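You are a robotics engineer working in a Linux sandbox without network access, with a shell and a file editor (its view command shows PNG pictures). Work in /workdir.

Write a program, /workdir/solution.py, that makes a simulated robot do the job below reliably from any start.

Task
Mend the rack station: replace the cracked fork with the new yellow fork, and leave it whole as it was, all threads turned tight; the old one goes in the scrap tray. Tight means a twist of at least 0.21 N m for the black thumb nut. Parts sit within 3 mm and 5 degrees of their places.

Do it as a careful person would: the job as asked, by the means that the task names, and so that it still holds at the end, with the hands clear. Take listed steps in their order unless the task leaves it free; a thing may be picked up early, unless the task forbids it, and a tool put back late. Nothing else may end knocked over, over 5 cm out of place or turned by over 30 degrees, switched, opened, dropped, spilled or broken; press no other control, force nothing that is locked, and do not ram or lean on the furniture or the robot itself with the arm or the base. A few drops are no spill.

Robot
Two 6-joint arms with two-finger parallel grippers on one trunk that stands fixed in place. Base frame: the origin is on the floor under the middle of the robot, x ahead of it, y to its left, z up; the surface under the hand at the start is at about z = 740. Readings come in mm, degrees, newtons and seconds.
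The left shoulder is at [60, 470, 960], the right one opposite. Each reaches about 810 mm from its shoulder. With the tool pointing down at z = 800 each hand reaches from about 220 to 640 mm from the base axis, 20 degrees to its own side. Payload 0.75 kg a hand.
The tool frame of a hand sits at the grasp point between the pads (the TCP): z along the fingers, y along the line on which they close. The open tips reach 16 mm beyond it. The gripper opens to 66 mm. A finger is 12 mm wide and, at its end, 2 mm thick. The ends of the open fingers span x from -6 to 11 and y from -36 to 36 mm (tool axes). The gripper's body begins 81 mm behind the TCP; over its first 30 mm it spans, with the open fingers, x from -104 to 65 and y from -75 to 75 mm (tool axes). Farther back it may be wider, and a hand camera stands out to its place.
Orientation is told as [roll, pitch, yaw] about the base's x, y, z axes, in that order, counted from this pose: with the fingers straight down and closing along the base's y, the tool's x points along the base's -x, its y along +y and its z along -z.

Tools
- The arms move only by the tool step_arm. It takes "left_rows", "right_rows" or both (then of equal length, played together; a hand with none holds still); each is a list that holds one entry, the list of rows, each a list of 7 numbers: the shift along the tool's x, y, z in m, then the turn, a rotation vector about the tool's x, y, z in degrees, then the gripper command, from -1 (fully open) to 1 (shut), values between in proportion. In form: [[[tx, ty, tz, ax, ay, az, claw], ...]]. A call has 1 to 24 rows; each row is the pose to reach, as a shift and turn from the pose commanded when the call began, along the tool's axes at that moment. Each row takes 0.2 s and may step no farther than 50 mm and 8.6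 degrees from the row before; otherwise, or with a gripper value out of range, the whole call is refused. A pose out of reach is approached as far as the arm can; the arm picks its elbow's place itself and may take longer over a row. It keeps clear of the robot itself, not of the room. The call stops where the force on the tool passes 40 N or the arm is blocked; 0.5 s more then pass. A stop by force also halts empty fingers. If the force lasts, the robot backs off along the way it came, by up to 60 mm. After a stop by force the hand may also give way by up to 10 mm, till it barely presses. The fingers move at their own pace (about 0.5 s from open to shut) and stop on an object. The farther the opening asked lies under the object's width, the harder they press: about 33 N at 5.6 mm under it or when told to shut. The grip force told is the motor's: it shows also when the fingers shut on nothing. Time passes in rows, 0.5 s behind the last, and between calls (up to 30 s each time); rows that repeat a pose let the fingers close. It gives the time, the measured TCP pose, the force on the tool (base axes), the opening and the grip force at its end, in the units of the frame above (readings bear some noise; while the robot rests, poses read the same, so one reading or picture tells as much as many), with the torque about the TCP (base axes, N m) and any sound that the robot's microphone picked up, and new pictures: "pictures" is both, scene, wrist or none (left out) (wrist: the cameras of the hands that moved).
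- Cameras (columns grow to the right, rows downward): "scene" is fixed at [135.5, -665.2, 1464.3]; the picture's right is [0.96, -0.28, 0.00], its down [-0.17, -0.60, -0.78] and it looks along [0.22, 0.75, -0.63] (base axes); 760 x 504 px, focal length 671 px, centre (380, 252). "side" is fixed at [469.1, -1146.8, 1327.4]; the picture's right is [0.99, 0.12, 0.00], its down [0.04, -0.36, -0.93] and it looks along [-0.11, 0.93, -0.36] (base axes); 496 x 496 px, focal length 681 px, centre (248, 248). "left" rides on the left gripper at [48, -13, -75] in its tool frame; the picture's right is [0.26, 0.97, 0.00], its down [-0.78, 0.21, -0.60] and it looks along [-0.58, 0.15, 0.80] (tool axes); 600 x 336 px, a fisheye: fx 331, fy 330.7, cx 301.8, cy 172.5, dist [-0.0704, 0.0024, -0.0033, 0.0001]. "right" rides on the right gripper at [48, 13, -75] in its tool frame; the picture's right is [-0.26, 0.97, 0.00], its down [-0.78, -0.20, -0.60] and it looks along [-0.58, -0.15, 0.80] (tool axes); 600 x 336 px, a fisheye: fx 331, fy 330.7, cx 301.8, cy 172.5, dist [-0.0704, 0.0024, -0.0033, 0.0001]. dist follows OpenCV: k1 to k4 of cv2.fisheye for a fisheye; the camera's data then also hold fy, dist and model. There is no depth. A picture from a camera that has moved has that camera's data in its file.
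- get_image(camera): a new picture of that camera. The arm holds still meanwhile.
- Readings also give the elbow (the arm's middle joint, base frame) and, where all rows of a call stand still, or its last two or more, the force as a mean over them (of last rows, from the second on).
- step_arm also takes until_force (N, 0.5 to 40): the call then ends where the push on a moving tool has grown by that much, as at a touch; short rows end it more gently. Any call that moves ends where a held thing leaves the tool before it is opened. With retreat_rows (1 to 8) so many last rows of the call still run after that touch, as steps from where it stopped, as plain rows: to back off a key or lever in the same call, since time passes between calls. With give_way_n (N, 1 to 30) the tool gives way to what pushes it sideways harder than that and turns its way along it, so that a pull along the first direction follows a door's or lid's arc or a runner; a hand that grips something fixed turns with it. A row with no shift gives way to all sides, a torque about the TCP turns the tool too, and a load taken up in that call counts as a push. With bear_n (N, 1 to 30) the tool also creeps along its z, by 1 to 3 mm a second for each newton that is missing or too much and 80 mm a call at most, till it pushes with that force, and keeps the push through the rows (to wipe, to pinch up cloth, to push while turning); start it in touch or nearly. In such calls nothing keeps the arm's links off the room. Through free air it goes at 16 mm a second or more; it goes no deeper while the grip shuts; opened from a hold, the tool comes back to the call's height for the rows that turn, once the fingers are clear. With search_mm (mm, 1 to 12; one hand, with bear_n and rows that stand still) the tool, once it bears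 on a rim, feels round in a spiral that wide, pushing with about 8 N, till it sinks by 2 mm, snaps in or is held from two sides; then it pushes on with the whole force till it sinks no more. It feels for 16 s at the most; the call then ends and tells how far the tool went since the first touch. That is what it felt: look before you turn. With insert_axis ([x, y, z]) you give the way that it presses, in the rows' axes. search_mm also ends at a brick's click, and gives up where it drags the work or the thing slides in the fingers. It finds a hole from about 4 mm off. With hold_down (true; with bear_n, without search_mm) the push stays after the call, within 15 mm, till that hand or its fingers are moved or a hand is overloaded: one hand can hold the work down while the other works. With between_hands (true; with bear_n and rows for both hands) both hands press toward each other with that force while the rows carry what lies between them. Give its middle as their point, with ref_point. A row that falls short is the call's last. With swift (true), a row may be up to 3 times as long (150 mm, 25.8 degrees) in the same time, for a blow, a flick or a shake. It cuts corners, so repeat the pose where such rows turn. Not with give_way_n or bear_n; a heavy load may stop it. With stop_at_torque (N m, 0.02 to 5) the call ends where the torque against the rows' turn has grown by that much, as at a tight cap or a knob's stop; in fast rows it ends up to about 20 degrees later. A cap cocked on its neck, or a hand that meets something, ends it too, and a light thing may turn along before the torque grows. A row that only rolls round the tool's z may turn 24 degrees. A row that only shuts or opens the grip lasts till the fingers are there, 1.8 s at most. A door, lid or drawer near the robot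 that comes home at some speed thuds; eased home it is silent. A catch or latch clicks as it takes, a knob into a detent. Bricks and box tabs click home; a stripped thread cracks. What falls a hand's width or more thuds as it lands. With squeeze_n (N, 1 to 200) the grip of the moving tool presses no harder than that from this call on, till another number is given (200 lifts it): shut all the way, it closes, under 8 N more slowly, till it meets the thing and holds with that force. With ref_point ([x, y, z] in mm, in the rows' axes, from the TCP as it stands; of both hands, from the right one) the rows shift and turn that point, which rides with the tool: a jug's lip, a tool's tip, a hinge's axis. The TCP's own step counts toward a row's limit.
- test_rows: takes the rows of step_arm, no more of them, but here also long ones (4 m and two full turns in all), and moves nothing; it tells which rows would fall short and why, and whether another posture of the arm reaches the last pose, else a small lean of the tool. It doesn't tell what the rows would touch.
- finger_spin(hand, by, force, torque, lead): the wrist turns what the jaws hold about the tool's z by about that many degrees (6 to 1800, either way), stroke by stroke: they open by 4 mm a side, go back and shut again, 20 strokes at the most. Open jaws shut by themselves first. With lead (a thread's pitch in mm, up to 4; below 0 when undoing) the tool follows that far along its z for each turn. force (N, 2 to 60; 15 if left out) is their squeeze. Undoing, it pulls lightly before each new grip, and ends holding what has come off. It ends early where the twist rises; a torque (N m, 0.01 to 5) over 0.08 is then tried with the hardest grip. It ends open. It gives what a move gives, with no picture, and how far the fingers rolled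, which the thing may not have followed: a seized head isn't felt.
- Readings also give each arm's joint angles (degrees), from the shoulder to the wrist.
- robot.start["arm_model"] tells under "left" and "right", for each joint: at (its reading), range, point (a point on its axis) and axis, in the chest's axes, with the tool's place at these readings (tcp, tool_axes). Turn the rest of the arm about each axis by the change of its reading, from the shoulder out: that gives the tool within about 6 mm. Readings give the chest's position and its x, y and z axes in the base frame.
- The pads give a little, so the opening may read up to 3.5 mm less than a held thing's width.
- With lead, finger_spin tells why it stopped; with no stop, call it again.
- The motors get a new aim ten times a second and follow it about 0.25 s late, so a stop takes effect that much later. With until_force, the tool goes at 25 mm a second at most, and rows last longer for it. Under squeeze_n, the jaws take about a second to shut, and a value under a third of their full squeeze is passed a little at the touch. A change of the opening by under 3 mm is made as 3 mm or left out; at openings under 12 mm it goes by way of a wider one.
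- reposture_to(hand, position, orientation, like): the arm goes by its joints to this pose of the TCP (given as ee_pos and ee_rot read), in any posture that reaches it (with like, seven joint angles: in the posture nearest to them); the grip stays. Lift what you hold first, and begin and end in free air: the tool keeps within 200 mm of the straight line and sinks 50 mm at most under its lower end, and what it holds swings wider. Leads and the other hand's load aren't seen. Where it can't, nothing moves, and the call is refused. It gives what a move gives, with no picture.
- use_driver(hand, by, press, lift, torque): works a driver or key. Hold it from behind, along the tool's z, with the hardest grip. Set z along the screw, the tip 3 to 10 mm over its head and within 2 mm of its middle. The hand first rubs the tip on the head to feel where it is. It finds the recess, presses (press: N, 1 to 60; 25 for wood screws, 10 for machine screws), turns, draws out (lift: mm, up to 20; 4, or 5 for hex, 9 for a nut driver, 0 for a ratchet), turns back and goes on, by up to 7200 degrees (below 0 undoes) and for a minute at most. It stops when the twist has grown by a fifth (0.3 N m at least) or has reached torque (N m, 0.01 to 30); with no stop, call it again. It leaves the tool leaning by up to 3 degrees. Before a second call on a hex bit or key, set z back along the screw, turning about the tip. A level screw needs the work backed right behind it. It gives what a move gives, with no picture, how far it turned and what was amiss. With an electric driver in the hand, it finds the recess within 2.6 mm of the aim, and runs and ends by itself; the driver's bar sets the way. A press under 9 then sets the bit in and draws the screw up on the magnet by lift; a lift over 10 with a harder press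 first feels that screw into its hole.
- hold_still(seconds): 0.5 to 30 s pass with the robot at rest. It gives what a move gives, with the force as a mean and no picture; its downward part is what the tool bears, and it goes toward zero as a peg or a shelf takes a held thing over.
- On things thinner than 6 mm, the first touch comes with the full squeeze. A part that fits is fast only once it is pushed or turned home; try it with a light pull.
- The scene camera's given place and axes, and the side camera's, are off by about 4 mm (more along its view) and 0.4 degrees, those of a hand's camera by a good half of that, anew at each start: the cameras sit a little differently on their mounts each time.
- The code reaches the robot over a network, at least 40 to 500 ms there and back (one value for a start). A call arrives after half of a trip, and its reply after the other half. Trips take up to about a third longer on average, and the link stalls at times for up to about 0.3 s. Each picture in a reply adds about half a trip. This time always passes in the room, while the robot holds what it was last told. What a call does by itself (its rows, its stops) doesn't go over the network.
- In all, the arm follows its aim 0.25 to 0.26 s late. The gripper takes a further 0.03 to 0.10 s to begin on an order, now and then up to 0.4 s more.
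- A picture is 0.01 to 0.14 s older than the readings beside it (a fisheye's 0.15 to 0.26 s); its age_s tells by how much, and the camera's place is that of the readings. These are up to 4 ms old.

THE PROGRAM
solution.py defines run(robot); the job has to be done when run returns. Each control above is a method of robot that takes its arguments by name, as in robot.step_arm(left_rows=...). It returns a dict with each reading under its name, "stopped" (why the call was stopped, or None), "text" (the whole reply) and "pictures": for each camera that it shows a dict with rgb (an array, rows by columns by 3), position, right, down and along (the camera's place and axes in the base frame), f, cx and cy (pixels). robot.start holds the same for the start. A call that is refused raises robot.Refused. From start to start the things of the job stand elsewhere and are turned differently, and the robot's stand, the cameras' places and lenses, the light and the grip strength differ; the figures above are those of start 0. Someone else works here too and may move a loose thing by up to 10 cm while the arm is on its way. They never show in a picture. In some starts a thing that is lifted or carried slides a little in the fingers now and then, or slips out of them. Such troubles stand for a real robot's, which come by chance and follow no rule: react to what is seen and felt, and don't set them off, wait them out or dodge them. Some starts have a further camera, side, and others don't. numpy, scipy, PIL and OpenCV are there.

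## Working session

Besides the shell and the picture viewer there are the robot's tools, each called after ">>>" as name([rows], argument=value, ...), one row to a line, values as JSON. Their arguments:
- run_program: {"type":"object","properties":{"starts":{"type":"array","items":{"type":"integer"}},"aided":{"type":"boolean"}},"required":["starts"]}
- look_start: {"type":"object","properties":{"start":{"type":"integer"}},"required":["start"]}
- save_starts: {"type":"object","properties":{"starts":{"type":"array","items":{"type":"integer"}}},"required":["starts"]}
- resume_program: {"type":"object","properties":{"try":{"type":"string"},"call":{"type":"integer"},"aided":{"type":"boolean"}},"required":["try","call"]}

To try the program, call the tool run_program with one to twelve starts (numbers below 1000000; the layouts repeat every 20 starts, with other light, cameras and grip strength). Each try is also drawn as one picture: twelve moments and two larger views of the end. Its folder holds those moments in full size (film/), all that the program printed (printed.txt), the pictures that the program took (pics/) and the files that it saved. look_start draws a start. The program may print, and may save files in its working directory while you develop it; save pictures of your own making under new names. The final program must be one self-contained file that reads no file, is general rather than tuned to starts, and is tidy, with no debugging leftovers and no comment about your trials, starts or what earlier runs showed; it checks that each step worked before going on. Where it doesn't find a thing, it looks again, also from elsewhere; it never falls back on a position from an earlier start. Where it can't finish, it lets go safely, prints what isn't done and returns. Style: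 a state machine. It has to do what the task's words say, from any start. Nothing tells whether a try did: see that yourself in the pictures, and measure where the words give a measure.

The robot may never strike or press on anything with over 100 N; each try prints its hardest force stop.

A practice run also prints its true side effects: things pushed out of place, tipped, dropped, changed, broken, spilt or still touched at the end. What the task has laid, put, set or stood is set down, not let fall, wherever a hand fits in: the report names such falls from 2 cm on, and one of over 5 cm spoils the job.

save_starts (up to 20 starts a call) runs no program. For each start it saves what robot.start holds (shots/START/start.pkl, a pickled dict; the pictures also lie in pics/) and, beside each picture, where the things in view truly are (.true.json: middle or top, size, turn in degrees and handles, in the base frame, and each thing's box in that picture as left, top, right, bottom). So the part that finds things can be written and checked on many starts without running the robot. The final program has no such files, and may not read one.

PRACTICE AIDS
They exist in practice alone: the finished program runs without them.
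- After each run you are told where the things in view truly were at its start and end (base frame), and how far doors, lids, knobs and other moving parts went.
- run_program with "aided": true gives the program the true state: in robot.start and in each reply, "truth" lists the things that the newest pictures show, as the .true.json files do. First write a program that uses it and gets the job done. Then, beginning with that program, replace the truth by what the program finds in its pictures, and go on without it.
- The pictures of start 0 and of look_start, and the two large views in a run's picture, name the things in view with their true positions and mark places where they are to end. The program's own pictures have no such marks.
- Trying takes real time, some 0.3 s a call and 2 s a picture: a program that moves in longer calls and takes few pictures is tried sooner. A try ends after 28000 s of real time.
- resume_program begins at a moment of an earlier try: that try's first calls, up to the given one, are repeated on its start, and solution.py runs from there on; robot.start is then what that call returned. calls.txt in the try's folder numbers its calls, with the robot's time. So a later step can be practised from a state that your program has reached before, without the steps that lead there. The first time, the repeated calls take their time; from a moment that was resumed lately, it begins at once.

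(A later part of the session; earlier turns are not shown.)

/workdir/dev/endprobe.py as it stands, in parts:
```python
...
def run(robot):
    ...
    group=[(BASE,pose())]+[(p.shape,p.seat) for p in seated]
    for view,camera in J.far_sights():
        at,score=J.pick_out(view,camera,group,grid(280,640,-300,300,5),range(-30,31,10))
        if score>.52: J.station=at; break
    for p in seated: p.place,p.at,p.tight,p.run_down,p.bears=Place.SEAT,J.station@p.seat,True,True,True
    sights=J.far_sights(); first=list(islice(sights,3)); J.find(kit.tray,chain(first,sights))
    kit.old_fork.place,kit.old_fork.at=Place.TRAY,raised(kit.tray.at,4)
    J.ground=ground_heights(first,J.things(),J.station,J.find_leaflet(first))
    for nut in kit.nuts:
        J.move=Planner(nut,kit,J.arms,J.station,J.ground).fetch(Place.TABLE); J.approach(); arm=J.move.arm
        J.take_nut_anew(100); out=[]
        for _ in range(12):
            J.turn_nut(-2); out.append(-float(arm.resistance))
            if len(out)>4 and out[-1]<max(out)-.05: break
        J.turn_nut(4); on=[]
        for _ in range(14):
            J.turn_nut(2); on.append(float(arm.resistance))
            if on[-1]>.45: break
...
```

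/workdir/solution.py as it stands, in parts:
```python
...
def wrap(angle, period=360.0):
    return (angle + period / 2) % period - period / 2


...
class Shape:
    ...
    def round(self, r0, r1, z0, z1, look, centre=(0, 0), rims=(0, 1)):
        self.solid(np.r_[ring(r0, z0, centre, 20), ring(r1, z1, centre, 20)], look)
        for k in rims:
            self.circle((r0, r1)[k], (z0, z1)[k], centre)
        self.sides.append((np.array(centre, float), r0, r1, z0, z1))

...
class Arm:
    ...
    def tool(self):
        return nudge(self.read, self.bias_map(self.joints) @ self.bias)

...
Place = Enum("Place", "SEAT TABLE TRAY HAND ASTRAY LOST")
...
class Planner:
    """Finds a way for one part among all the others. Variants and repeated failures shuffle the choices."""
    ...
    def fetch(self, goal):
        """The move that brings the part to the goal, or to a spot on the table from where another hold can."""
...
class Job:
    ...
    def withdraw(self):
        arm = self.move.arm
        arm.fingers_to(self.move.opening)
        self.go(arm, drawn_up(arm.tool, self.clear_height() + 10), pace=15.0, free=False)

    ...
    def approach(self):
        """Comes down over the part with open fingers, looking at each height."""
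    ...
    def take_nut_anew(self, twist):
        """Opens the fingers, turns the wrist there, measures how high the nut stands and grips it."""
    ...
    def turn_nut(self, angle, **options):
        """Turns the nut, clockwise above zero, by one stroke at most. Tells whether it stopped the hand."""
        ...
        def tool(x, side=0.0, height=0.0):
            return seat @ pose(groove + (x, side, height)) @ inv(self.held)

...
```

```bash
cd /workdir && sed -n '945,985p;1720,1745p;2175,2430p' solution.py
```

```text
        goal = self.as_read(target)
        for slack in (1, 1, 1.2, 1.4, 1.7, 2.0, 2.3, 2.6):
            miss = between(self.read, goal) / slack
            if np.linalg.norm(miss[:2]) <= flat and abs(miss[2]) <= height and np.abs(miss[3:]).max() <= flat:
                return True
            if self.follow(self.way_through(raised(goal, rise) for rise in SOFT_LANDING), fade=0.8)["stopped"]:
                break
        return False

    @property
    def twist(self):
        """Where the wrist stands in its range, clockwise from above."""
        return self.chain.clockwise * self.joints[5]

    def roll(self, angle, pace=23.0, rest=0, **options):
        """Turns the wrist alone, clockwise from above for angles above zero, and rests for so many rows."""
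        count = int(abs(angle) / pace) + 1
        aims = [self.aim @ rolled(angle * (k + 1) / count) for k in range(count)]
        reply = self.send(aims + aims[-1:] * rest, **options)
        if reply["stopped"]:
            self.follow([self.joints], free=False)
        return reply

    @property
    def resistance(self):
        """The torque against a clockwise turn of the wrist."""
        return -self.torque @ self.read[:3, 2]

    def fingers_to(self, gap, **options):
        self.claw = 1 - 2 * gap / FULL_GAP
        return self.send([self.aim] * 2, **options)


def hand_at(x, y, z, yaw, lean=0.0):
    """The tool pointing down, its fingers swung by lean away from its camera's side."""
    return upright(x, y, z, yaw) @ tipped(-lean) @ pose(matrix=DOWN)


def pinch_at(x, y, z, yaw, lean=0.0):
    """The same, with the middle of the fingertips at that place."""
    return hand_at(x, y, z, yaw, lean) @ pose((-3.5, 0, -14))
# The job
# --------------------------------------------------------------------------

State = Enum("State", "SURVEY CHOOSE SEARCH APPROACH UNSCREW GRASP DRAG SET_DOWN LOWER_ON RUN_DOWN TIGHTEN SLIDE_IN "
                      "INSPECT RECOVER RETIRE DONE")

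PITCH = 1.25
STROKE_END = 160.0
GROOVE_PLAY = 2.0
GROOVE_FEELS = np.array([(0, 0), (-2, 0), (2, 0), (0, 1.5), (0, -1.5), (-3.5, 0), (3.5, 0)], float)
FIRST_GAP = 1.2
TOUCH_TWIST = 0.14
WRIST_FRICTION = 0.07
TIGHT_TWISTS = (0.35, 0.35, 0.35, 0.35, 0.32, 0.29, 0.26)
LAST_TIGHTENINGS = 3
MAX_SETBACKS = 25
DEAD_END_SETBACKS = 9
HELD_FAST = spread(0.3, 0.3, 0.3, 0.3, 0.5, 0.3)
HELD_LOOSELY = spread(3.5, 0.6, 3.5, 1, 6, 1)
WIDE_LOOK = dict(distance=260, lean=0)
NEAR_LOOK = dict(distance=180, lean=28)


def flat_doubt(shift, yaw):
    return spread(shift, shift, 0.05, 0.05, 0.05, yaw)

        self.let_go(Place.LOST)
        return State.CHOOSE

    def nut_height(self):
        return self.move.part.at[2, 3] - TABLE_Z - NUT_SEAT

    def take_nut_anew(self, twist):
        """Opens the fingers, turns the wrist there, measures how high the nut stands and grips it."""
        nut, arm = self.move.part, self.move.arm
        if arm.claw > 0:
            arm.fingers_to(nut.opening)
        arm.roll(twist - arm.twist, rest=3)
        view = self.look(arm)
        at, _ = arm.sight(view, nut.group, nut.at, spread(0.3, 0.3, 2.5, 1, 1, 0.05), self.things(nut))
        if at is not None:
            nut.at = raised(nut.at, 0.7 * (at[2, 3] - nut.at[2, 3]))
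        tool = nut.at @ self.move.grip
        if not arm.settle(tool @ rolled(yaw_of(inv(tool) @ arm.tool)), 1.3, 2.5):
            raise Setback(f"the fingers don't get around {nut.name}")
        self.shut_on()

    def turn_nut(self, angle, **options):
        """Turns the nut, clockwise above zero, by one stroke at most. Tells whether it stopped the hand."""
        nut, arm, way = self.move.part, self.move.arm, np.sign(angle)
        if arm.claw < 1 or way * (arm.twist + angle) > STROKE_END:
            self.take_nut_anew(-way * STROKE_END)
            if way > 0 and self.nut_height() > nut.rest - 2:
                self.go(arm, raised(arm.tool, (nut.at @ self.move.grip)[2, 3] - arm.tool[2, 3] - 5), free=False)
        before = arm.twist
        reply = arm.roll(way * min(abs(angle), STROKE_END - way * before), **options)
        nut.at = raised(nut.at, min(PITCH * (before - arm.twist) / 360, nut.rest - self.nut_height()))
        return bool(reply["stopped"])

    def unscrew(self):
        nut, arm = self.move.part, self.move.arm
        nut.tight = nut.run_down = nut.bears = False
        for _ in range(14):
            self.turn_nut(-2 * STROKE_END)
            if self.nut_height() > nut.rest - 1.5:
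                begin = arm.tool
                self.go(arm, raised(begin, 10), free=False)
                if arm.tool[2, 3] > begin[2, 3] + 4:
                    self.held, nut.place = inv(begin) @ nut.at, Place.HAND
                    self.draw(16 * UP)
                    return State.SET_DOWN
                self.go(arm, begin, free=False)
        raise Setback(f"{nut.name} does not come off")

    def set_down(self):
        """Carries the held part to its spot on the table or in the tray, and lets go of it once it stands."""
        move, tray = self.move, self.kit.tray
        part, arm = move.part, move.arm
        self.look(arm)
        if part.shape is HOLDER and move.lie is None:
            at = arm.tool @ self.held
            self.go(arm, upright(*at[:3, 3], yaw_of(at)) @ inv(self.held), pace=4.0)
        for _ in range(3):
            part.at = arm.tool @ self.held
            move.target = self.planner(part).put_away(move, inv(self.held))
            self.travel(arm, self.holding(50 if move.goal is Place.TRAY else 18))
            view = self.look(arm)
            if move.goal is not Place.TRAY:
                break
            before = tray.at
            if not self.confirm(arm, view, tray):
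                self.find(tray, chain([(view, arm.camera)], self.far_sights()))
            move.target = tray.at @ inv(before) @ move.target
            if np.abs(between(before, tray.at)).max() < 10:
                break
        self.go(arm, self.holding(14), pace=8.0)
        self.look(arm)
        self.go(arm, self.holding(6), pace=2.0)
        if not -10 < self.press_down() < 6:
            if move.goal is Place.TABLE:
                self.ground = np.maximum(self.ground, tops([(part.shape, move.target)]))
            raise Setback(f"{part.name} does not come to stand")
        if move.lie is not None:
            self.setbacks += 1
            self.let_go(Place.LOST)
        elif not self.confirm(arm, self.let_go(move.goal), part):
            self.lose(part, "is not where it was put")
        return State.CHOOSE

    def lower_on(self):
        """Threads the part onto its pins or studs."""
        part, arm, seat = self.move.part, self.move.arm, self.move.target
        self.travel(arm, self.holding(part.lead + 24))
        self.look(arm)
        for attempt in range(12):
            self.go(arm, self.holding(part.lead + 12), pace=5.0)
            self.look(arm)
            self.go(arm, self.holding(part.lead + 4), pace=1.5)
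            if np.linalg.norm(self.off_target()[:2]) > 1.5 and attempt % 3 < 2:
                continue
            self.go(arm, self.holding(part.lead - 6), pace=0.55, free=False, wiggle=0.2 + 0.02 * attempt)
            self.look(arm)
            if self.off_target()[2] < part.lead - 2.8:
                break
        else:
            raise Setback(f"{part.name} does not go on")
        if self.press_down(part.rest, wiggle=0.15) > part.rest + 3:
            raise Setback(f"{part.name} sticks on its way down")
        part.tight = part.run_down = part.bears = False
        view = self.let_go(Place.SEAT)
        part.at = raised(seat, part.rest)
        if not self.confirm(arm, view, part, 0.7):
            self.lose(part, "is not on its seat")
        part.tight = part.shape is not NUT
        return State.CHOOSE

    def run_down(self):
        """Runs a nut down to just short of the bar, which rocks on the fork if one nut bears on it alone."""
        nut = self.move.part
        second = any(other.run_down for other in self.kit.nuts)
        for _ in range(18):
            rest = self.nut_height() - (-1.5 if second else FIRST_GAP)
            if rest < 0.2:
                break
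            if self.turn_nut(360 * rest / PITCH, stop_at_torque=TOUCH_TWIST):
                self.turn_nut(-130)
                if self.nut_height() < 2.5:
                    break
        else:
            raise Setback(f"{nut.name} does not run down")
        nut.run_down = True
        self.withdraw()
        return State.CHOOSE

    def tighten(self):
        """Turns a nut down on the bar, then on in small steps until two readings in a row tell that it is tight.

        The twist aimed at lies well over the one asked for. It is eased where the fingers slip grip after grip.
        """
        nut, arm = self.move.part, self.move.arm
        nut.bears = nut.bears or any(self.turn_nut(160, pace=8.0, stop_at_torque=TOUCH_TWIST) for _ in range(7))
        if not nut.bears:
            raise Setback(f"{nut.name} does not come to bear")
        for tight in TIGHT_TWISTS:
            twists = [0.0]
            while len(twists) < 16 and arm.gap > nut.width - 1.5:
                self.turn_nut(5 if twists[-1] < 0.2 else 3)
                twists.append(arm.resistance - WRIST_FRICTION)
                if min(twists[-2:]) > tight - 0.04 and np.mean(twists[-2:]) > tight:
                    nut.tight, nut.at = True, self.station @ nut.seat
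                    self.doubt_next_nut()
                    self.withdraw()
                    return State.CHOOSE
            self.take_nut_anew(wrap(arm.twist - 70, 180))
        raise Setback(f"{nut.name} does not get tight")

    def doubt_next_nut(self):
        """The clamp may settle as the holder goes in, so the nuts are then tightened again, turn and turn about."""
        if self.tightenings_due:
            self.tightenings_due -= 1
            self.kit.nuts[self.tightenings_due % 2].tight = False

    def slide_in(self):
        """Slides the holder's groove into the fork, feeling sideways and up and down where it doesn't go."""
        part, arm, fork = self.move.part, self.move.arm, self.kit.new_fork
        seat = self.move.target = fork.at @ inv(fork.seat) @ part.seat
        groove = np.array([0, 0, GROOVE_PLAY])

        def tool(x, side=0.0, height=0.0):
            return seat @ pose(groove + (x, side, height)) @ inv(self.held)

        def where():
            return (inv(seat) @ arm.tool @ self.held)[:3, 3] - groove

        def push_home(trim):
            feels, wish = iter(GROOVE_FEELS), np.zeros(2)
            while where()[0] < -1.5:
                before = where()[0]
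                self.go(arm, tool(min(before + 11, 6), *wish + trim), pace=0.9, free=False, wiggle=0.15)
                trim = np.clip(trim + 0.6 * (wish - where()[1:]), -3, 3)
                if where()[0] < min(before + 4, -1.5):
                    wish = next(feels, None)
                    if wish is None:
                        return False
                    self.go(arm, tool(where()[0] - 6, *wish + trim), pace=1.5, free=False)
            return True

        self.travel(arm, tool(-70, 0, 10))
        self.look(arm)
        allowance = np.zeros(2)
        for _ in range(4):
            self.go(arm, tool(-46, *allowance), pace=4.0)
            self.look(arm)
            arm.settle(tool(-38, *allowance), 1.2, 1.0)
            if push_home(allowance):
                break
            allowance = np.clip(allowance - 0.75 * where()[1:], -2, 2)
        else:
            raise Setback(f"{part.name} does not go into the fork")
        self.look(arm)
        self.go(arm, tool(4), pace=1.0, free=False, wiggle=0.15)
        self.press_down()
        part.tight = False
        seen = self.confirm(arm, self.let_go(Place.SEAT), part, 2.0)
        off = between(seat, part.at)
        if not seen or np.linalg.norm(off[:2]) > 2.5 or abs(off[5]) > 4:
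            self.lose(part, "is not on its seat")
        part.tight, self.tightenings_due = True, LAST_TIGHTENINGS
        self.doubt_next_nut()
        return State.CHOOSE

    def inspect(self):
        """Looks over the finished work."""
        spots = carry(self.station, (-30, 0, BAR_SEAT)), self.kit.old_fork.middle() + 10 * UP
        self.review([*self.close_sights(spots[0], 2, **WIDE_LOOK), *self.close_sights(spots[1], 1, **WIDE_LOOK)])
        if self.kit.those(Place.LOST):
            raise Setback("a part is not where it was put")
        return State.RETIRE

    def recover(self):
        """Draws the hand back from where things went wrong. What it holds is put down, to be taken anew."""
        move = self.move
        if self.setbacks > MAX_SETBACKS + 2:
            return State.RETIRE
        if move is None:
            return State.CHOOSE
        part, arm = move.part, move.arm
        part.failures += 1
        if part.place is not Place.HAND:
            arm.fingers_to(move.opening)
            self.go(arm, drawn_up(arm.tool, 50), pace=10.0, free=False)
            return State.CHOOSE
        sideways = self.way_out_of_fork()
        if sideways is not None:
            self.go(arm, pose(sideways) @ arm.tool, pace=4.0, free=False)
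        self.go(arm, raised(arm.tool, np.clip(45 - self.off_target()[2], 0, 40)), pace=4.0, free=False)
        move.goal, move.target = Place.TABLE, move.start
        return State.SET_DOWN

    def retire(self):
        """Tells what is left undone, lets down what is still held, and takes the hands clear."""
        for part, goal in self.kit.undone():
            print(f"not done: {part.name} is not {'in the scrap tray' if goal is Place.TRAY else 'on its seat'}")
        for nut in self.kit.nuts:
            if not nut.tight:
                print(f"not done: {nut.name} is not tight")
        if self.move:
            part, arm = self.move.part, self.move.arm
            if part.place is Place.HAND:
                fall = self.relief().room(carry(arm.tool @ self.held, part.cloud), 0)
                arm.go(raised(arm.tool, -max(fall, 0)), pace=4.0, free=False)
                part.place, part.at = Place.LOST, arm.tool @ self.held
            arm.fingers_to(self.move.opening)
        for arm in self.arms:
            self.park(arm)
        return State.DONE


def run(robot):
    Job(robot).run()
```

```bash
cd /workdir; cat dev/mk.sh; cat dev/fin.py; cat dev/xt.py | head -60
```

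```text
cd /workdir/dev; cat p1_geom.py p2_shapes.py p3_parts.py p4_view.py p5_arm.py p6_room.py p65_kit.py p7_plan.py p75_find.py p8_job.py "$@" > ../solution.py
# sights of a try of the final build, rebuilt from its pictures
exec(open('/workdir/dev/samp.py').read().split("if sys.argv[0]")[0])
import json
sys.path.insert(0,'/workdir/dev'); from pm import picmap
def load_pic(f):
    p=json.load(open(f[:-4]+'.json')); p['rgb']=cv2.imread(f)[...,::-1]; return p
class Fin:
    def __init__(s,run):
        s.M=picmap(run); n=run.split('start')[1]; s.start=pickle.load(open('/workdir/shots/%s/start.pkl'%n,'rb'))
        s.T=truths([t for f in glob.glob('/workdir/shots/%s/pics/*.true.json'%n) for t in (lambda d:d if isinstance(d,list) else d['things'])(json.load(open(f)))])
        s.J=J=Job(Fake(s.start)); J.station=s.T['S']; J.kit.tray.place,J.kit.tray.at=Place.TABLE,s.T['T']
        s.nominal={a.side:inv(a.read)@View(s.start['pictures'][a.side]).told for a in J.arms}
    def seat(s,*parts):
        for p in parts: p.place,p.at=Place.SEAT,s.J.station@p.seat
    def feed(s,call,gap=66.):
        f=s.M[call]; side=f[:-4].split('_')[-1]; p=load_pic(f); J=s.J
        if side=='scene': v=View(p); return v,v.told
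        arm=J.arms[side=='right']; arm.read=View(p).told@inv(s.nominal[side]); arm.joints=arm.joints_at(arm.read); arm.gap=gap
        J.robot.get_image=lambda camera:{'pictures':{side:p}}
        return J.look(arm),arm.camera
def show(sight,part,at,others,sc=1.5,col=(0,255,0),crop=None):
    v,c=sight; E=Edges(v,part.group,inv(c)@at,seen_from(c,others)); px=v.project(carry(inv(c)@at,E.points))
    if len(px)<8: return draw(v,[],sc)
    way,q=E.match(inv(c)@at,2.5,.8); good=np.minimum(q*2,1)*np.exp(-.5*(way/1.2)**2)>.45
    im=draw(v,[(px[good],col),(px[~good],(255,0,0))],sc)
    if crop:
        m=(px.mean(0)*sc).astype(int); im=np.ascontiguousarray(cv2.copyMakeBorder(im,crop,crop,crop,crop,0)[m[1]:m[1]+2*crop,m[0]:m[0]+2*crop])
    cv2.putText(im,'%.2f/%d'%(E.score(inv(c)@at),len(px)),(3,18),0,.6,(0,255,0),2); return im
def _nut(J):
    p=J.move.part; y=(J.S0@p.seat)[1,3]
    t=min([t for t in REC.last['truth'] if 'thumb' in t['name']],key=lambda t:abs(t['centre'][1]-y)+abs(t['centre'][2]-846))
    b=[t for t in REC.last['truth'] if 'bar' in t['name']]
    return t['yaw'],int(t['centre'][2])-840,b[0]['tilt'] if b else -1
pos={}
def sweep(J,tag,total,step,top=.5):
    arm=J.move.arm; key=J.move.part.name; J.take_nut_anew(-np.sign(step)*100); y0=_nut(J)[0]; p0=pos.get(key,0); p=p0; out=[]
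    for _ in range(int(abs(total/step)*1.6)+4):
        if arm.gap<27.5: J.take_nut_anew(wrap(arm.twist-70*np.sign(step),180)); out.append('|')
        J.turn_nut(step); y,z,tl=_nut(J); p-=wrap(y-y0); y0=y; T=float(arm.resistance)
        out.append('%d:%d%s%s'%(p,round(100*abs(T)),'' if z==5 else '^' if z>5 else 'v','t%d'%tl if tl else ''))
        if abs(p-p0)>=abs(total) or step>0 and T>top: break
    pos[key]=p; say(tag,key,' '.join(out))
def goto(J,nut):
    J.withdraw(); J.move=Planner(nut,J.kit,J.arms,J.station,J.ground).fetch(Place.TABLE); J.approach()
def zero(J):
    """turn down to the 845.5 threshold, call that -18, back off to -50"""
    J.take_nut_anew(-150); n=0
    while _nut(J)[1]>6: J.turn_nut(60)
    while _nut(J)[1]>5 and n<60: J.turn_nut(8); n+=1
    say('zero',J.move.part.name,n,float(J.move.arm.resistance),_nut(J)); pos[J.move.part.name]=-14
    sweep(J,'back',36,-6)
```

```bash
cd /workdir && python - <<'E'
s=open('dev/endprobe.py').read()
a=s.index("    for nut in kit.nuts:\n        J.move")
s=s[:a]+'''    def tru(nut):
        y=(J.station@nut.seat)[1,3]
        t=min([t for t in R.truth if 'thumb' in t['name']],key=lambda t:abs(t['centre'][1]-y))
        return t
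    f=open('out.txt','w')
    for nut in kit.nuts[::-1]:
        J.move=Planner(nut,kit,J.arms,J.station,J.ground).fetch(Place.TABLE); J.approach(); arm=J.move.arm
        print(nut.name,arm.side,'before grip',tru(nut),file=f)
        J.take_nut_anew(-60); y0=tru(nut)['yaw']; w0=arm.twist
        print('gripped gap %.1f'%arm.gap,'rest %.2f'%arm.resistance,tru(nut),'tool',np.round(arm.tool[:3,3],1),file=f)
        out=[]
        for _ in range(16):
            J.turn_nut(2); out.append('%d/%d:%d(%.1f)'%(arm.twist-w0,-wrap(tru(nut)['yaw']-y0),round(100*arm.resistance),arm.gap))
            if arm.resistance>.48: break
        print(S,nut.name,'on',' '.join(out)); print(' '.join(out),file=f)
        J.withdraw()
    f.close()
'''
open('dev/endprobe2.py','w').write(s)
E
cat dev/final_101.py dev/endprobe2.py > solution.py; python -c "import ast;ast.parse(open('solution.py').read())"; tail -90 runs/103_start157/calls.txt | awk '{printf "%s %s %s | ",$1,$2,$4}'; ls runs/103_start157/pics | tail -12
```

```text
809 1950.5 step_arm | 810 1954.1 step_arm | 811 1955.8 step_arm | 812 1956.1 get_image | 813 1960.6 step_arm | 814 1963.8 step_arm | 815 1965.5 step_arm | 816 1965.9 get_image | 817 1971.7 step_arm | 818 1972.1 get_image | 819 1975.2 hold_still | 820 1976.5 step_arm | 821 1977.7 step_arm | 822 1979.1 hold_still | 823 1980.4 step_arm | 824 1981.7 step_arm | 825 1983.8 step_arm | 826 1986.0 step_arm | 827 1986.3 get_image | 828 1998.4 get_image | 829 2000.6 step_arm | 830 2000.9 get_image | 831 2004.0 step_arm | 832 2006.1 step_arm | 833 2006.5 get_image | 834 2037.2 step_arm | 835 2038.7 step_arm | 836 2039.0 get_image | 837 2042.4 step_arm | 838 2042.8 get_image | 839 2044.2 get_image | 840 2046.8 step_arm | 841 2047.2 get_image | 842 2052.2 step_arm | 843 2053.7 step_arm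 | 844 2054.7 step_arm | 845 2056.0 step_arm | 846 2057.0 step_arm | 847 2058.1 step_arm | 848 2059.1 step_arm | 849 2060.2 step_arm | 850 2061.2 step_arm | 851 2062.3 step_arm | 852 2063.3 step_arm | 853 2064.4 step_arm | 854 2065.4 step_arm | 855 2066.5 step_arm | 856 2067.5 step_arm | 857 2068.6 step_arm | 858 2069.6 step_arm | 859 2070.8 step_arm | 860 2071.9 step_arm | 861 2073.7 step_arm | 862 2075.6 step_arm | 863 2077.9 step_arm | 864 2083.2 step_arm | 865 2084.9 step_arm | 866 2089.0 step_arm | 867 2090.5 step_arm | 868 2090.8 get_image | 869 2094.1 step_arm | 870 2094.4 get_image | 871 2097.0 step_arm | 872 2097.3 get_image | 873 2100.4 step_arm | 874 2100.7 get_image | 875 2105.7 step_arm | 876 2107.7 step_arm | 877 2108.7 step_arm | 878 2109.7 step_arm | 879 2110.8 step_arm | 880 2111.8 step_arm | 881 2112.9 step_arm | 882 2113.9 step_arm | 883 2115.1 step_arm | 884 2116.1 step_arm | 885 2117.2 step_arm | 886 2118.2 step_arm | 887 2119.3 step_arm | 888 2120.3 step_arm | 889 2121.4 step_arm | 890 2122.4 step_arm | 891 2123.6 step_arm | 892 2124.6 step_arm | 893 2125.7 step_arm | 894 2126.7 step_arm | 895 2127.8 step_arm | 896 2129.3 step_arm | 897 2130.8 step_arm | 898 2132.6 step_arm | 901_right.json
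901_right.png
903_right.json
903_right.png
930_left.json
930_left.png
932_left.json
932_left.png
934_left.json
934_left.png
936_left.json
936_left.png
```

>>> resume_program(try="101_start157", call=817, aided=true)

```text
start 157: the program ran to its end; ended at 2115 s after 70 calls; force stops 0; side effects: none; picture: runs/104_start157/film.png
truly, at the start (base frame, mm): yellow fork middle [312.0, 188.0, 747.0], turned -143.0 degrees; clamp bar middle [405.0, 40.0, 830.0], turned -90.0 degrees; empty tool holder middle [345.0, 40.0, 831.0], turned -90.0 degrees; black thumb nut middle [405.0, 88.0, 845.0], turned -90.0 degrees; black thumb nut middle [405.0, -8.0, 845.0], turned -90.0 degrees; cracked fork middle [375.0, 40.0, 817.0], turned -90.0 degrees; fork scrap top [390.0, -160.0, 744.0], turned -90.0 degrees; scrap tray middle [390.0, -160.0, 752.0], turned -90.0 degrees; long sanding strip middle [410.0, -330.0, 763.0], turned 0.0 degrees; flange disc middle [305.0, -330.0, 744.0], turned -90.0 degrees; long sanding strip middle [410.0, -368.0, 763.0], turned 0.0 degrees; rack station leaflet middle [587.0, 40.0, 873.0], turned -90.0 degrees; long sanding strip middle [410.0, -406.0, 763.0], turned 0.0 degrees; flange disc middle [305.0, -420.0, 744.0], turned -90.0 degrees; long strip rack middle [410.0, -425.0, 747.0], turned -90.0 degrees; long sanding strip middle [410.0, -444.0, 763.0], turned 0.0 degrees
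truly, at the end (base frame, mm): yellow fork middle [375.0, 40.0, 817.0], turned -90.0 degrees; clamp bar middle [405.0, 41.0, 830.0], turned -90.0 degrees; empty tool holder middle [346.0, 40.0, 831.0], turned -89.0 degrees; black thumb nut middle [405.0, 88.0, 845.0], turned -122.0 degrees; black thumb nut middle [405.0, -8.0, 845.0], turned -44.0 degrees; cracked fork middle [382.0, -158.0, 751.0], turned -90.0 degrees; fork scrap top [390.0, -161.0, 744.0], turned -90.0 degrees; rack station leaflet middle [587.0, 40.0, 873.0], turned -90.0 degrees; scrap tray middle [390.0, -161.0, 752.0], turned -90.0 degrees; long sanding strip middle [410.0, -330.0, 763.0], turned 0.0 degrees; flange disc middle [305.0, -330.0, 744.0], turned -90.0 degrees; long sanding strip middle [410.0, -368.0, 763.0], turned 0.0 degrees; long sanding strip middle [410.0, -406.0, 763.0], turned 0.0 degrees; long strip rack middle [410.0, -425.0, 747.0], turned -90.0 degrees; flange disc middle [305.0, -420.0, 744.0], turned -90.0 degrees; long sanding strip middle [410.0, -444.0, 763.0], turned 0.0 degrees
157 the left nut on 1/0:43(28.3) 2/0:45(28.3) 4/0:47(28.6) 6/0:45(28.6) 9/0:11(28.3) 11/0:19(28.3) 13/0:28(28.0) 15/0:21(27.7) 17/0:27(27.7) 19/1:40(27.7) 20/1:42(27.7) 22/1:44(27.7) 24/1:43(27.7) 27/1:32(27.2) 29/1:21(26.9) 31/1:40(26.6)
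157 the right nut on 1/0:44(28.8) 3/1:40(28.8) 5/1:32(28.8) 7/1:20(28.6) 9/1:24(28.3) 11/1:28(28.3) 13/1:34(28.0) 15/1:33(28.0) 17/1:48(28.0)
```

```bash
cd /workdir; cat $(ls -d runs/*_start157 | tail -1)/out.txt
```

```text
the left nut left before grip {'name': 'black thumb nut', 'centre': [405.0, 88.0, 845.0], 'size': [30.0, 30.0, 19.0], 'yaw': -121.0, 'tilt': 0, 'foot_top_z': [836.0, 855.0]}
gripped gap 28.3 rest 0.04 {'name': 'black thumb nut', 'centre': [405.0, 88.0, 845.0], 'size': [30.0, 30.0, 19.0], 'yaw': -121.0, 'tilt': 0, 'foot_top_z': [836.0, 855.0]} tool [405.7  88.1 860.3]
1/0:43(28.3) 2/0:45(28.3) 4/0:47(28.6) 6/0:45(28.6) 9/0:11(28.3) 11/0:19(28.3) 13/0:28(28.0) 15/0:21(27.7) 17/0:27(27.7) 19/1:40(27.7) 20/1:42(27.7) 22/1:44(27.7) 24/1:43(27.7) 27/1:32(27.2) 29/1:21(26.9) 31/1:40(26.6)
the right nut right before grip {'name': 'black thumb nut', 'centre': [405.0, -8.0, 845.0], 'size': [30.0, 30.0, 19.0], 'yaw': -43.0, 'tilt': 0, 'foot_top_z': [836.0, 855.0]}
gripped gap 28.8 rest 0.15 {'name': 'black thumb nut', 'centre': [405.0, -8.0, 845.0], 'size': [30.0, 30.0, 19.0], 'yaw': -43.0, 'tilt': 0, 'foot_top_z': [836.0, 855.0]} tool [407.3  -8.3 859.3]
1/0:44(28.8) 3/1:40(28.8) 5/1:32(28.8) 7/1:20(28.6) 9/1:24(28.3) 11/1:28(28.3) 13/1:34(28.0) 15/1:33(28.0) 17/1:48(28.0)
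```

```bash
cd /workdir; cat dev/final_101.py dev/endprobe2.py | cmp - solution.py && echo probe-in-place
```

```text
probe-in-place
```

>>> resume_program(try="101_start159", call=896, aided=true)

```text
start 159: the program ran to its end; ended at 2200 s after 72 calls; force stops 0; side effects: none; picture: runs/105_start159/film.png
truly, at the start (base frame, mm): yellow fork middle [292.0, 43.0, 747.0], turned 0.0 degrees; clamp bar middle [455.0, 40.0, 830.0], turned -90.0 degrees; empty tool holder middle [395.0, 40.0, 831.0], turned -90.0 degrees; black thumb nut middle [455.0, 88.0, 845.0], turned -90.0 degrees; black thumb nut middle [455.0, -8.0, 845.0], turned -90.0 degrees; cracked fork middle [425.0, 40.0, 817.0], turned -90.0 degrees; fork scrap top [440.0, -160.0, 744.0], turned -90.0 degrees; rack station leaflet middle [637.0, 40.0, 873.0], turned -90.0 degrees; scrap tray middle [440.0, -160.0, 752.0], turned -90.0 degrees; flange disc middle [355.0, -330.0, 744.0], turned -90.0 degrees; long sanding strip middle [460.0, -330.0, 763.0], turned 0.0 degrees
truly, at the end (base frame, mm): yellow fork middle [425.0, 40.0, 817.0], turned -90.0 degrees; clamp bar middle [455.0, 39.0, 830.0], turned -90.0 degrees; empty tool holder middle [396.0, 40.0, 831.0], turned -91.0 degrees; black thumb nut middle [455.0, 88.0, 845.0], turned -16.0 degrees; black thumb nut middle [455.0, -8.0, 845.0], turned -12.0 degrees; cracked fork middle [441.0, -160.0, 751.0], turned -88.0 degrees; fork scrap top [440.0, -163.0, 744.0], turned -88.0 degrees; rack station leaflet middle [637.0, 40.0, 873.0], turned -90.0 degrees; scrap tray middle [440.0, -163.0, 752.0], turned -88.0 degrees; long sanding strip middle [460.0, -330.0, 763.0], turned 0.0 degrees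; flange disc middle [355.0, -330.0, 744.0], turned -90.0 degrees; long sanding strip middle [460.0, -368.0, 763.0], turned 0.0 degrees; long sanding strip middle [460.0, -406.0, 763.0], turned 0.0 degrees; long strip rack middle [460.0, -425.0, 747.0], turned -90.0 degrees; flange disc middle [355.0, -420.0, 744.0], turned -90.0 degrees
159 the left nut on 1/0:39(29.0) 2/0:36(29.0) 5/0:30(29.0) 7/0:24(29.0) 9/0:12(28.5) 11/0:15(28.3) 13/0:21(28.3) 15/0:28(28.3) 16/0:33(28.3) 19/0:35(28.3) 21/0:44(28.3) 23/1:48(28.3) 24/1:47(28.3) 27/1:45(28.5) 29/1:14(28.3) 31/1:33(28.3)
159 the right nut on 1/0:35(29.7) 3/0:32(29.7) 5/0:30(29.4) 7/0:26(29.4) 9/0:23(29.2) 11/0:13(29.0) 13/0:18(28.8) 15/0:27(28.5) 17/0:42(28.5) 18/1:51(28.8)
```

>>> resume_program(try="101_start151", call=757, aided=true)

```text
start 151: the program ran to its end; ended at 1610 s after 47 calls; force stops 0; side effects: none; picture: runs/106_start151/film.png
truly, at the start (base frame, mm): yellow fork middle [416.0, 124.0, 747.0], turned 19.0 degrees; clamp bar middle [405.0, -60.0, 830.0], turned -90.0 degrees; empty tool holder middle [345.0, -60.0, 831.0], turned -90.0 degrees; black thumb nut middle [405.0, -12.0, 845.0], turned -90.0 degrees; black thumb nut middle [405.0, -108.0, 845.0], turned -90.0 degrees; cracked fork middle [375.0, -60.0, 817.0], turned -90.0 degrees; fork scrap top [390.0, -260.0, 744.0], turned -90.0 degrees; scrap tray middle [390.0, -260.0, 752.0], turned -90.0 degrees; rack station leaflet middle [587.0, -60.0, 873.0], turned -90.0 degrees; long sanding strip middle [410.0, -430.0, 763.0], turned 0.0 degrees; flange disc middle [305.0, -430.0, 744.0], turned -90.0 degrees; long sanding strip middle [410.0, -468.0, 763.0], turned 0.0 degrees; long sanding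 strip middle [410.0, -506.0, 763.0], turned 0.0 degrees; flange disc middle [305.0, -520.0, 744.0], turned -90.0 degrees; long strip rack middle [410.0, -525.0, 747.0], turned -90.0 degrees; long sanding strip middle [410.0, -544.0, 763.0], turned 0.0 degrees
truly, at the end (base frame, mm): yellow fork middle [375.0, -60.0, 817.0], turned -90.0 degrees; clamp bar middle [406.0, -61.0, 830.0], turned -90.0 degrees; empty tool holder middle [345.0, -60.0, 831.0], turned -90.0 degrees; black thumb nut middle [405.0, -12.0, 845.0], turned -42.0 degrees; black thumb nut middle [405.0, -108.0, 845.0], turned -53.0 degrees; cracked fork middle [387.0, -257.0, 751.0], turned -90.0 degrees; fork scrap top [390.0, -260.0, 744.0], turned -90.0 degrees; rack station leaflet middle [587.0, -60.0, 873.0], turned -90.0 degrees; scrap tray middle [390.0, -260.0, 752.0], turned -90.0 degrees; long sanding strip middle [410.0, -430.0, 763.0], turned 0.0 degrees; flange disc middle [305.0, -430.0, 744.0], turned -90.0 degrees; long sanding strip middle [410.0, -468.0, 763.0], turned 0.0 degrees; long sanding strip middle [410.0, -506.0, 763.0], turned 0.0 degrees; long strip rack middle [410.0, -525.0, 747.0], turned -90.0 degrees; flange disc middle [305.0, -520.0, 744.0], turned -90.0 degrees
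151 the left nut on 0/0:50(28.3)
151 the right nut on 0/0:34(28.3) 2/1:55(28.3)
```

```bash
cd /workdir && cp dev/final_101.py solution.py && for s in 150 151 152 153 154 155 156 157 158 159; do cmp solution.py runs/101_start$s/solution.py && echo "$s same: $(tr '\n' ';' < runs/101_start$s/printed.txt)"; done; grep -n -i "truth\|open(\|pickle\|glob" solution.py; python -c "import solution; print(solution.run)"
```

```text
150 same: 
151 same: set_down: the tool holder has left the hand;
152 same: approach: the clamp bar is not where it was;
153 same: 
154 same: 
155 same: 
156 same: 
157 same: set_down: the left nut has left the hand;
158 same: 
159 same: set_down: the right nut has left the hand;approach: the clamp bar is not where it was;
<function run at 0x7f9eb242c900>
```

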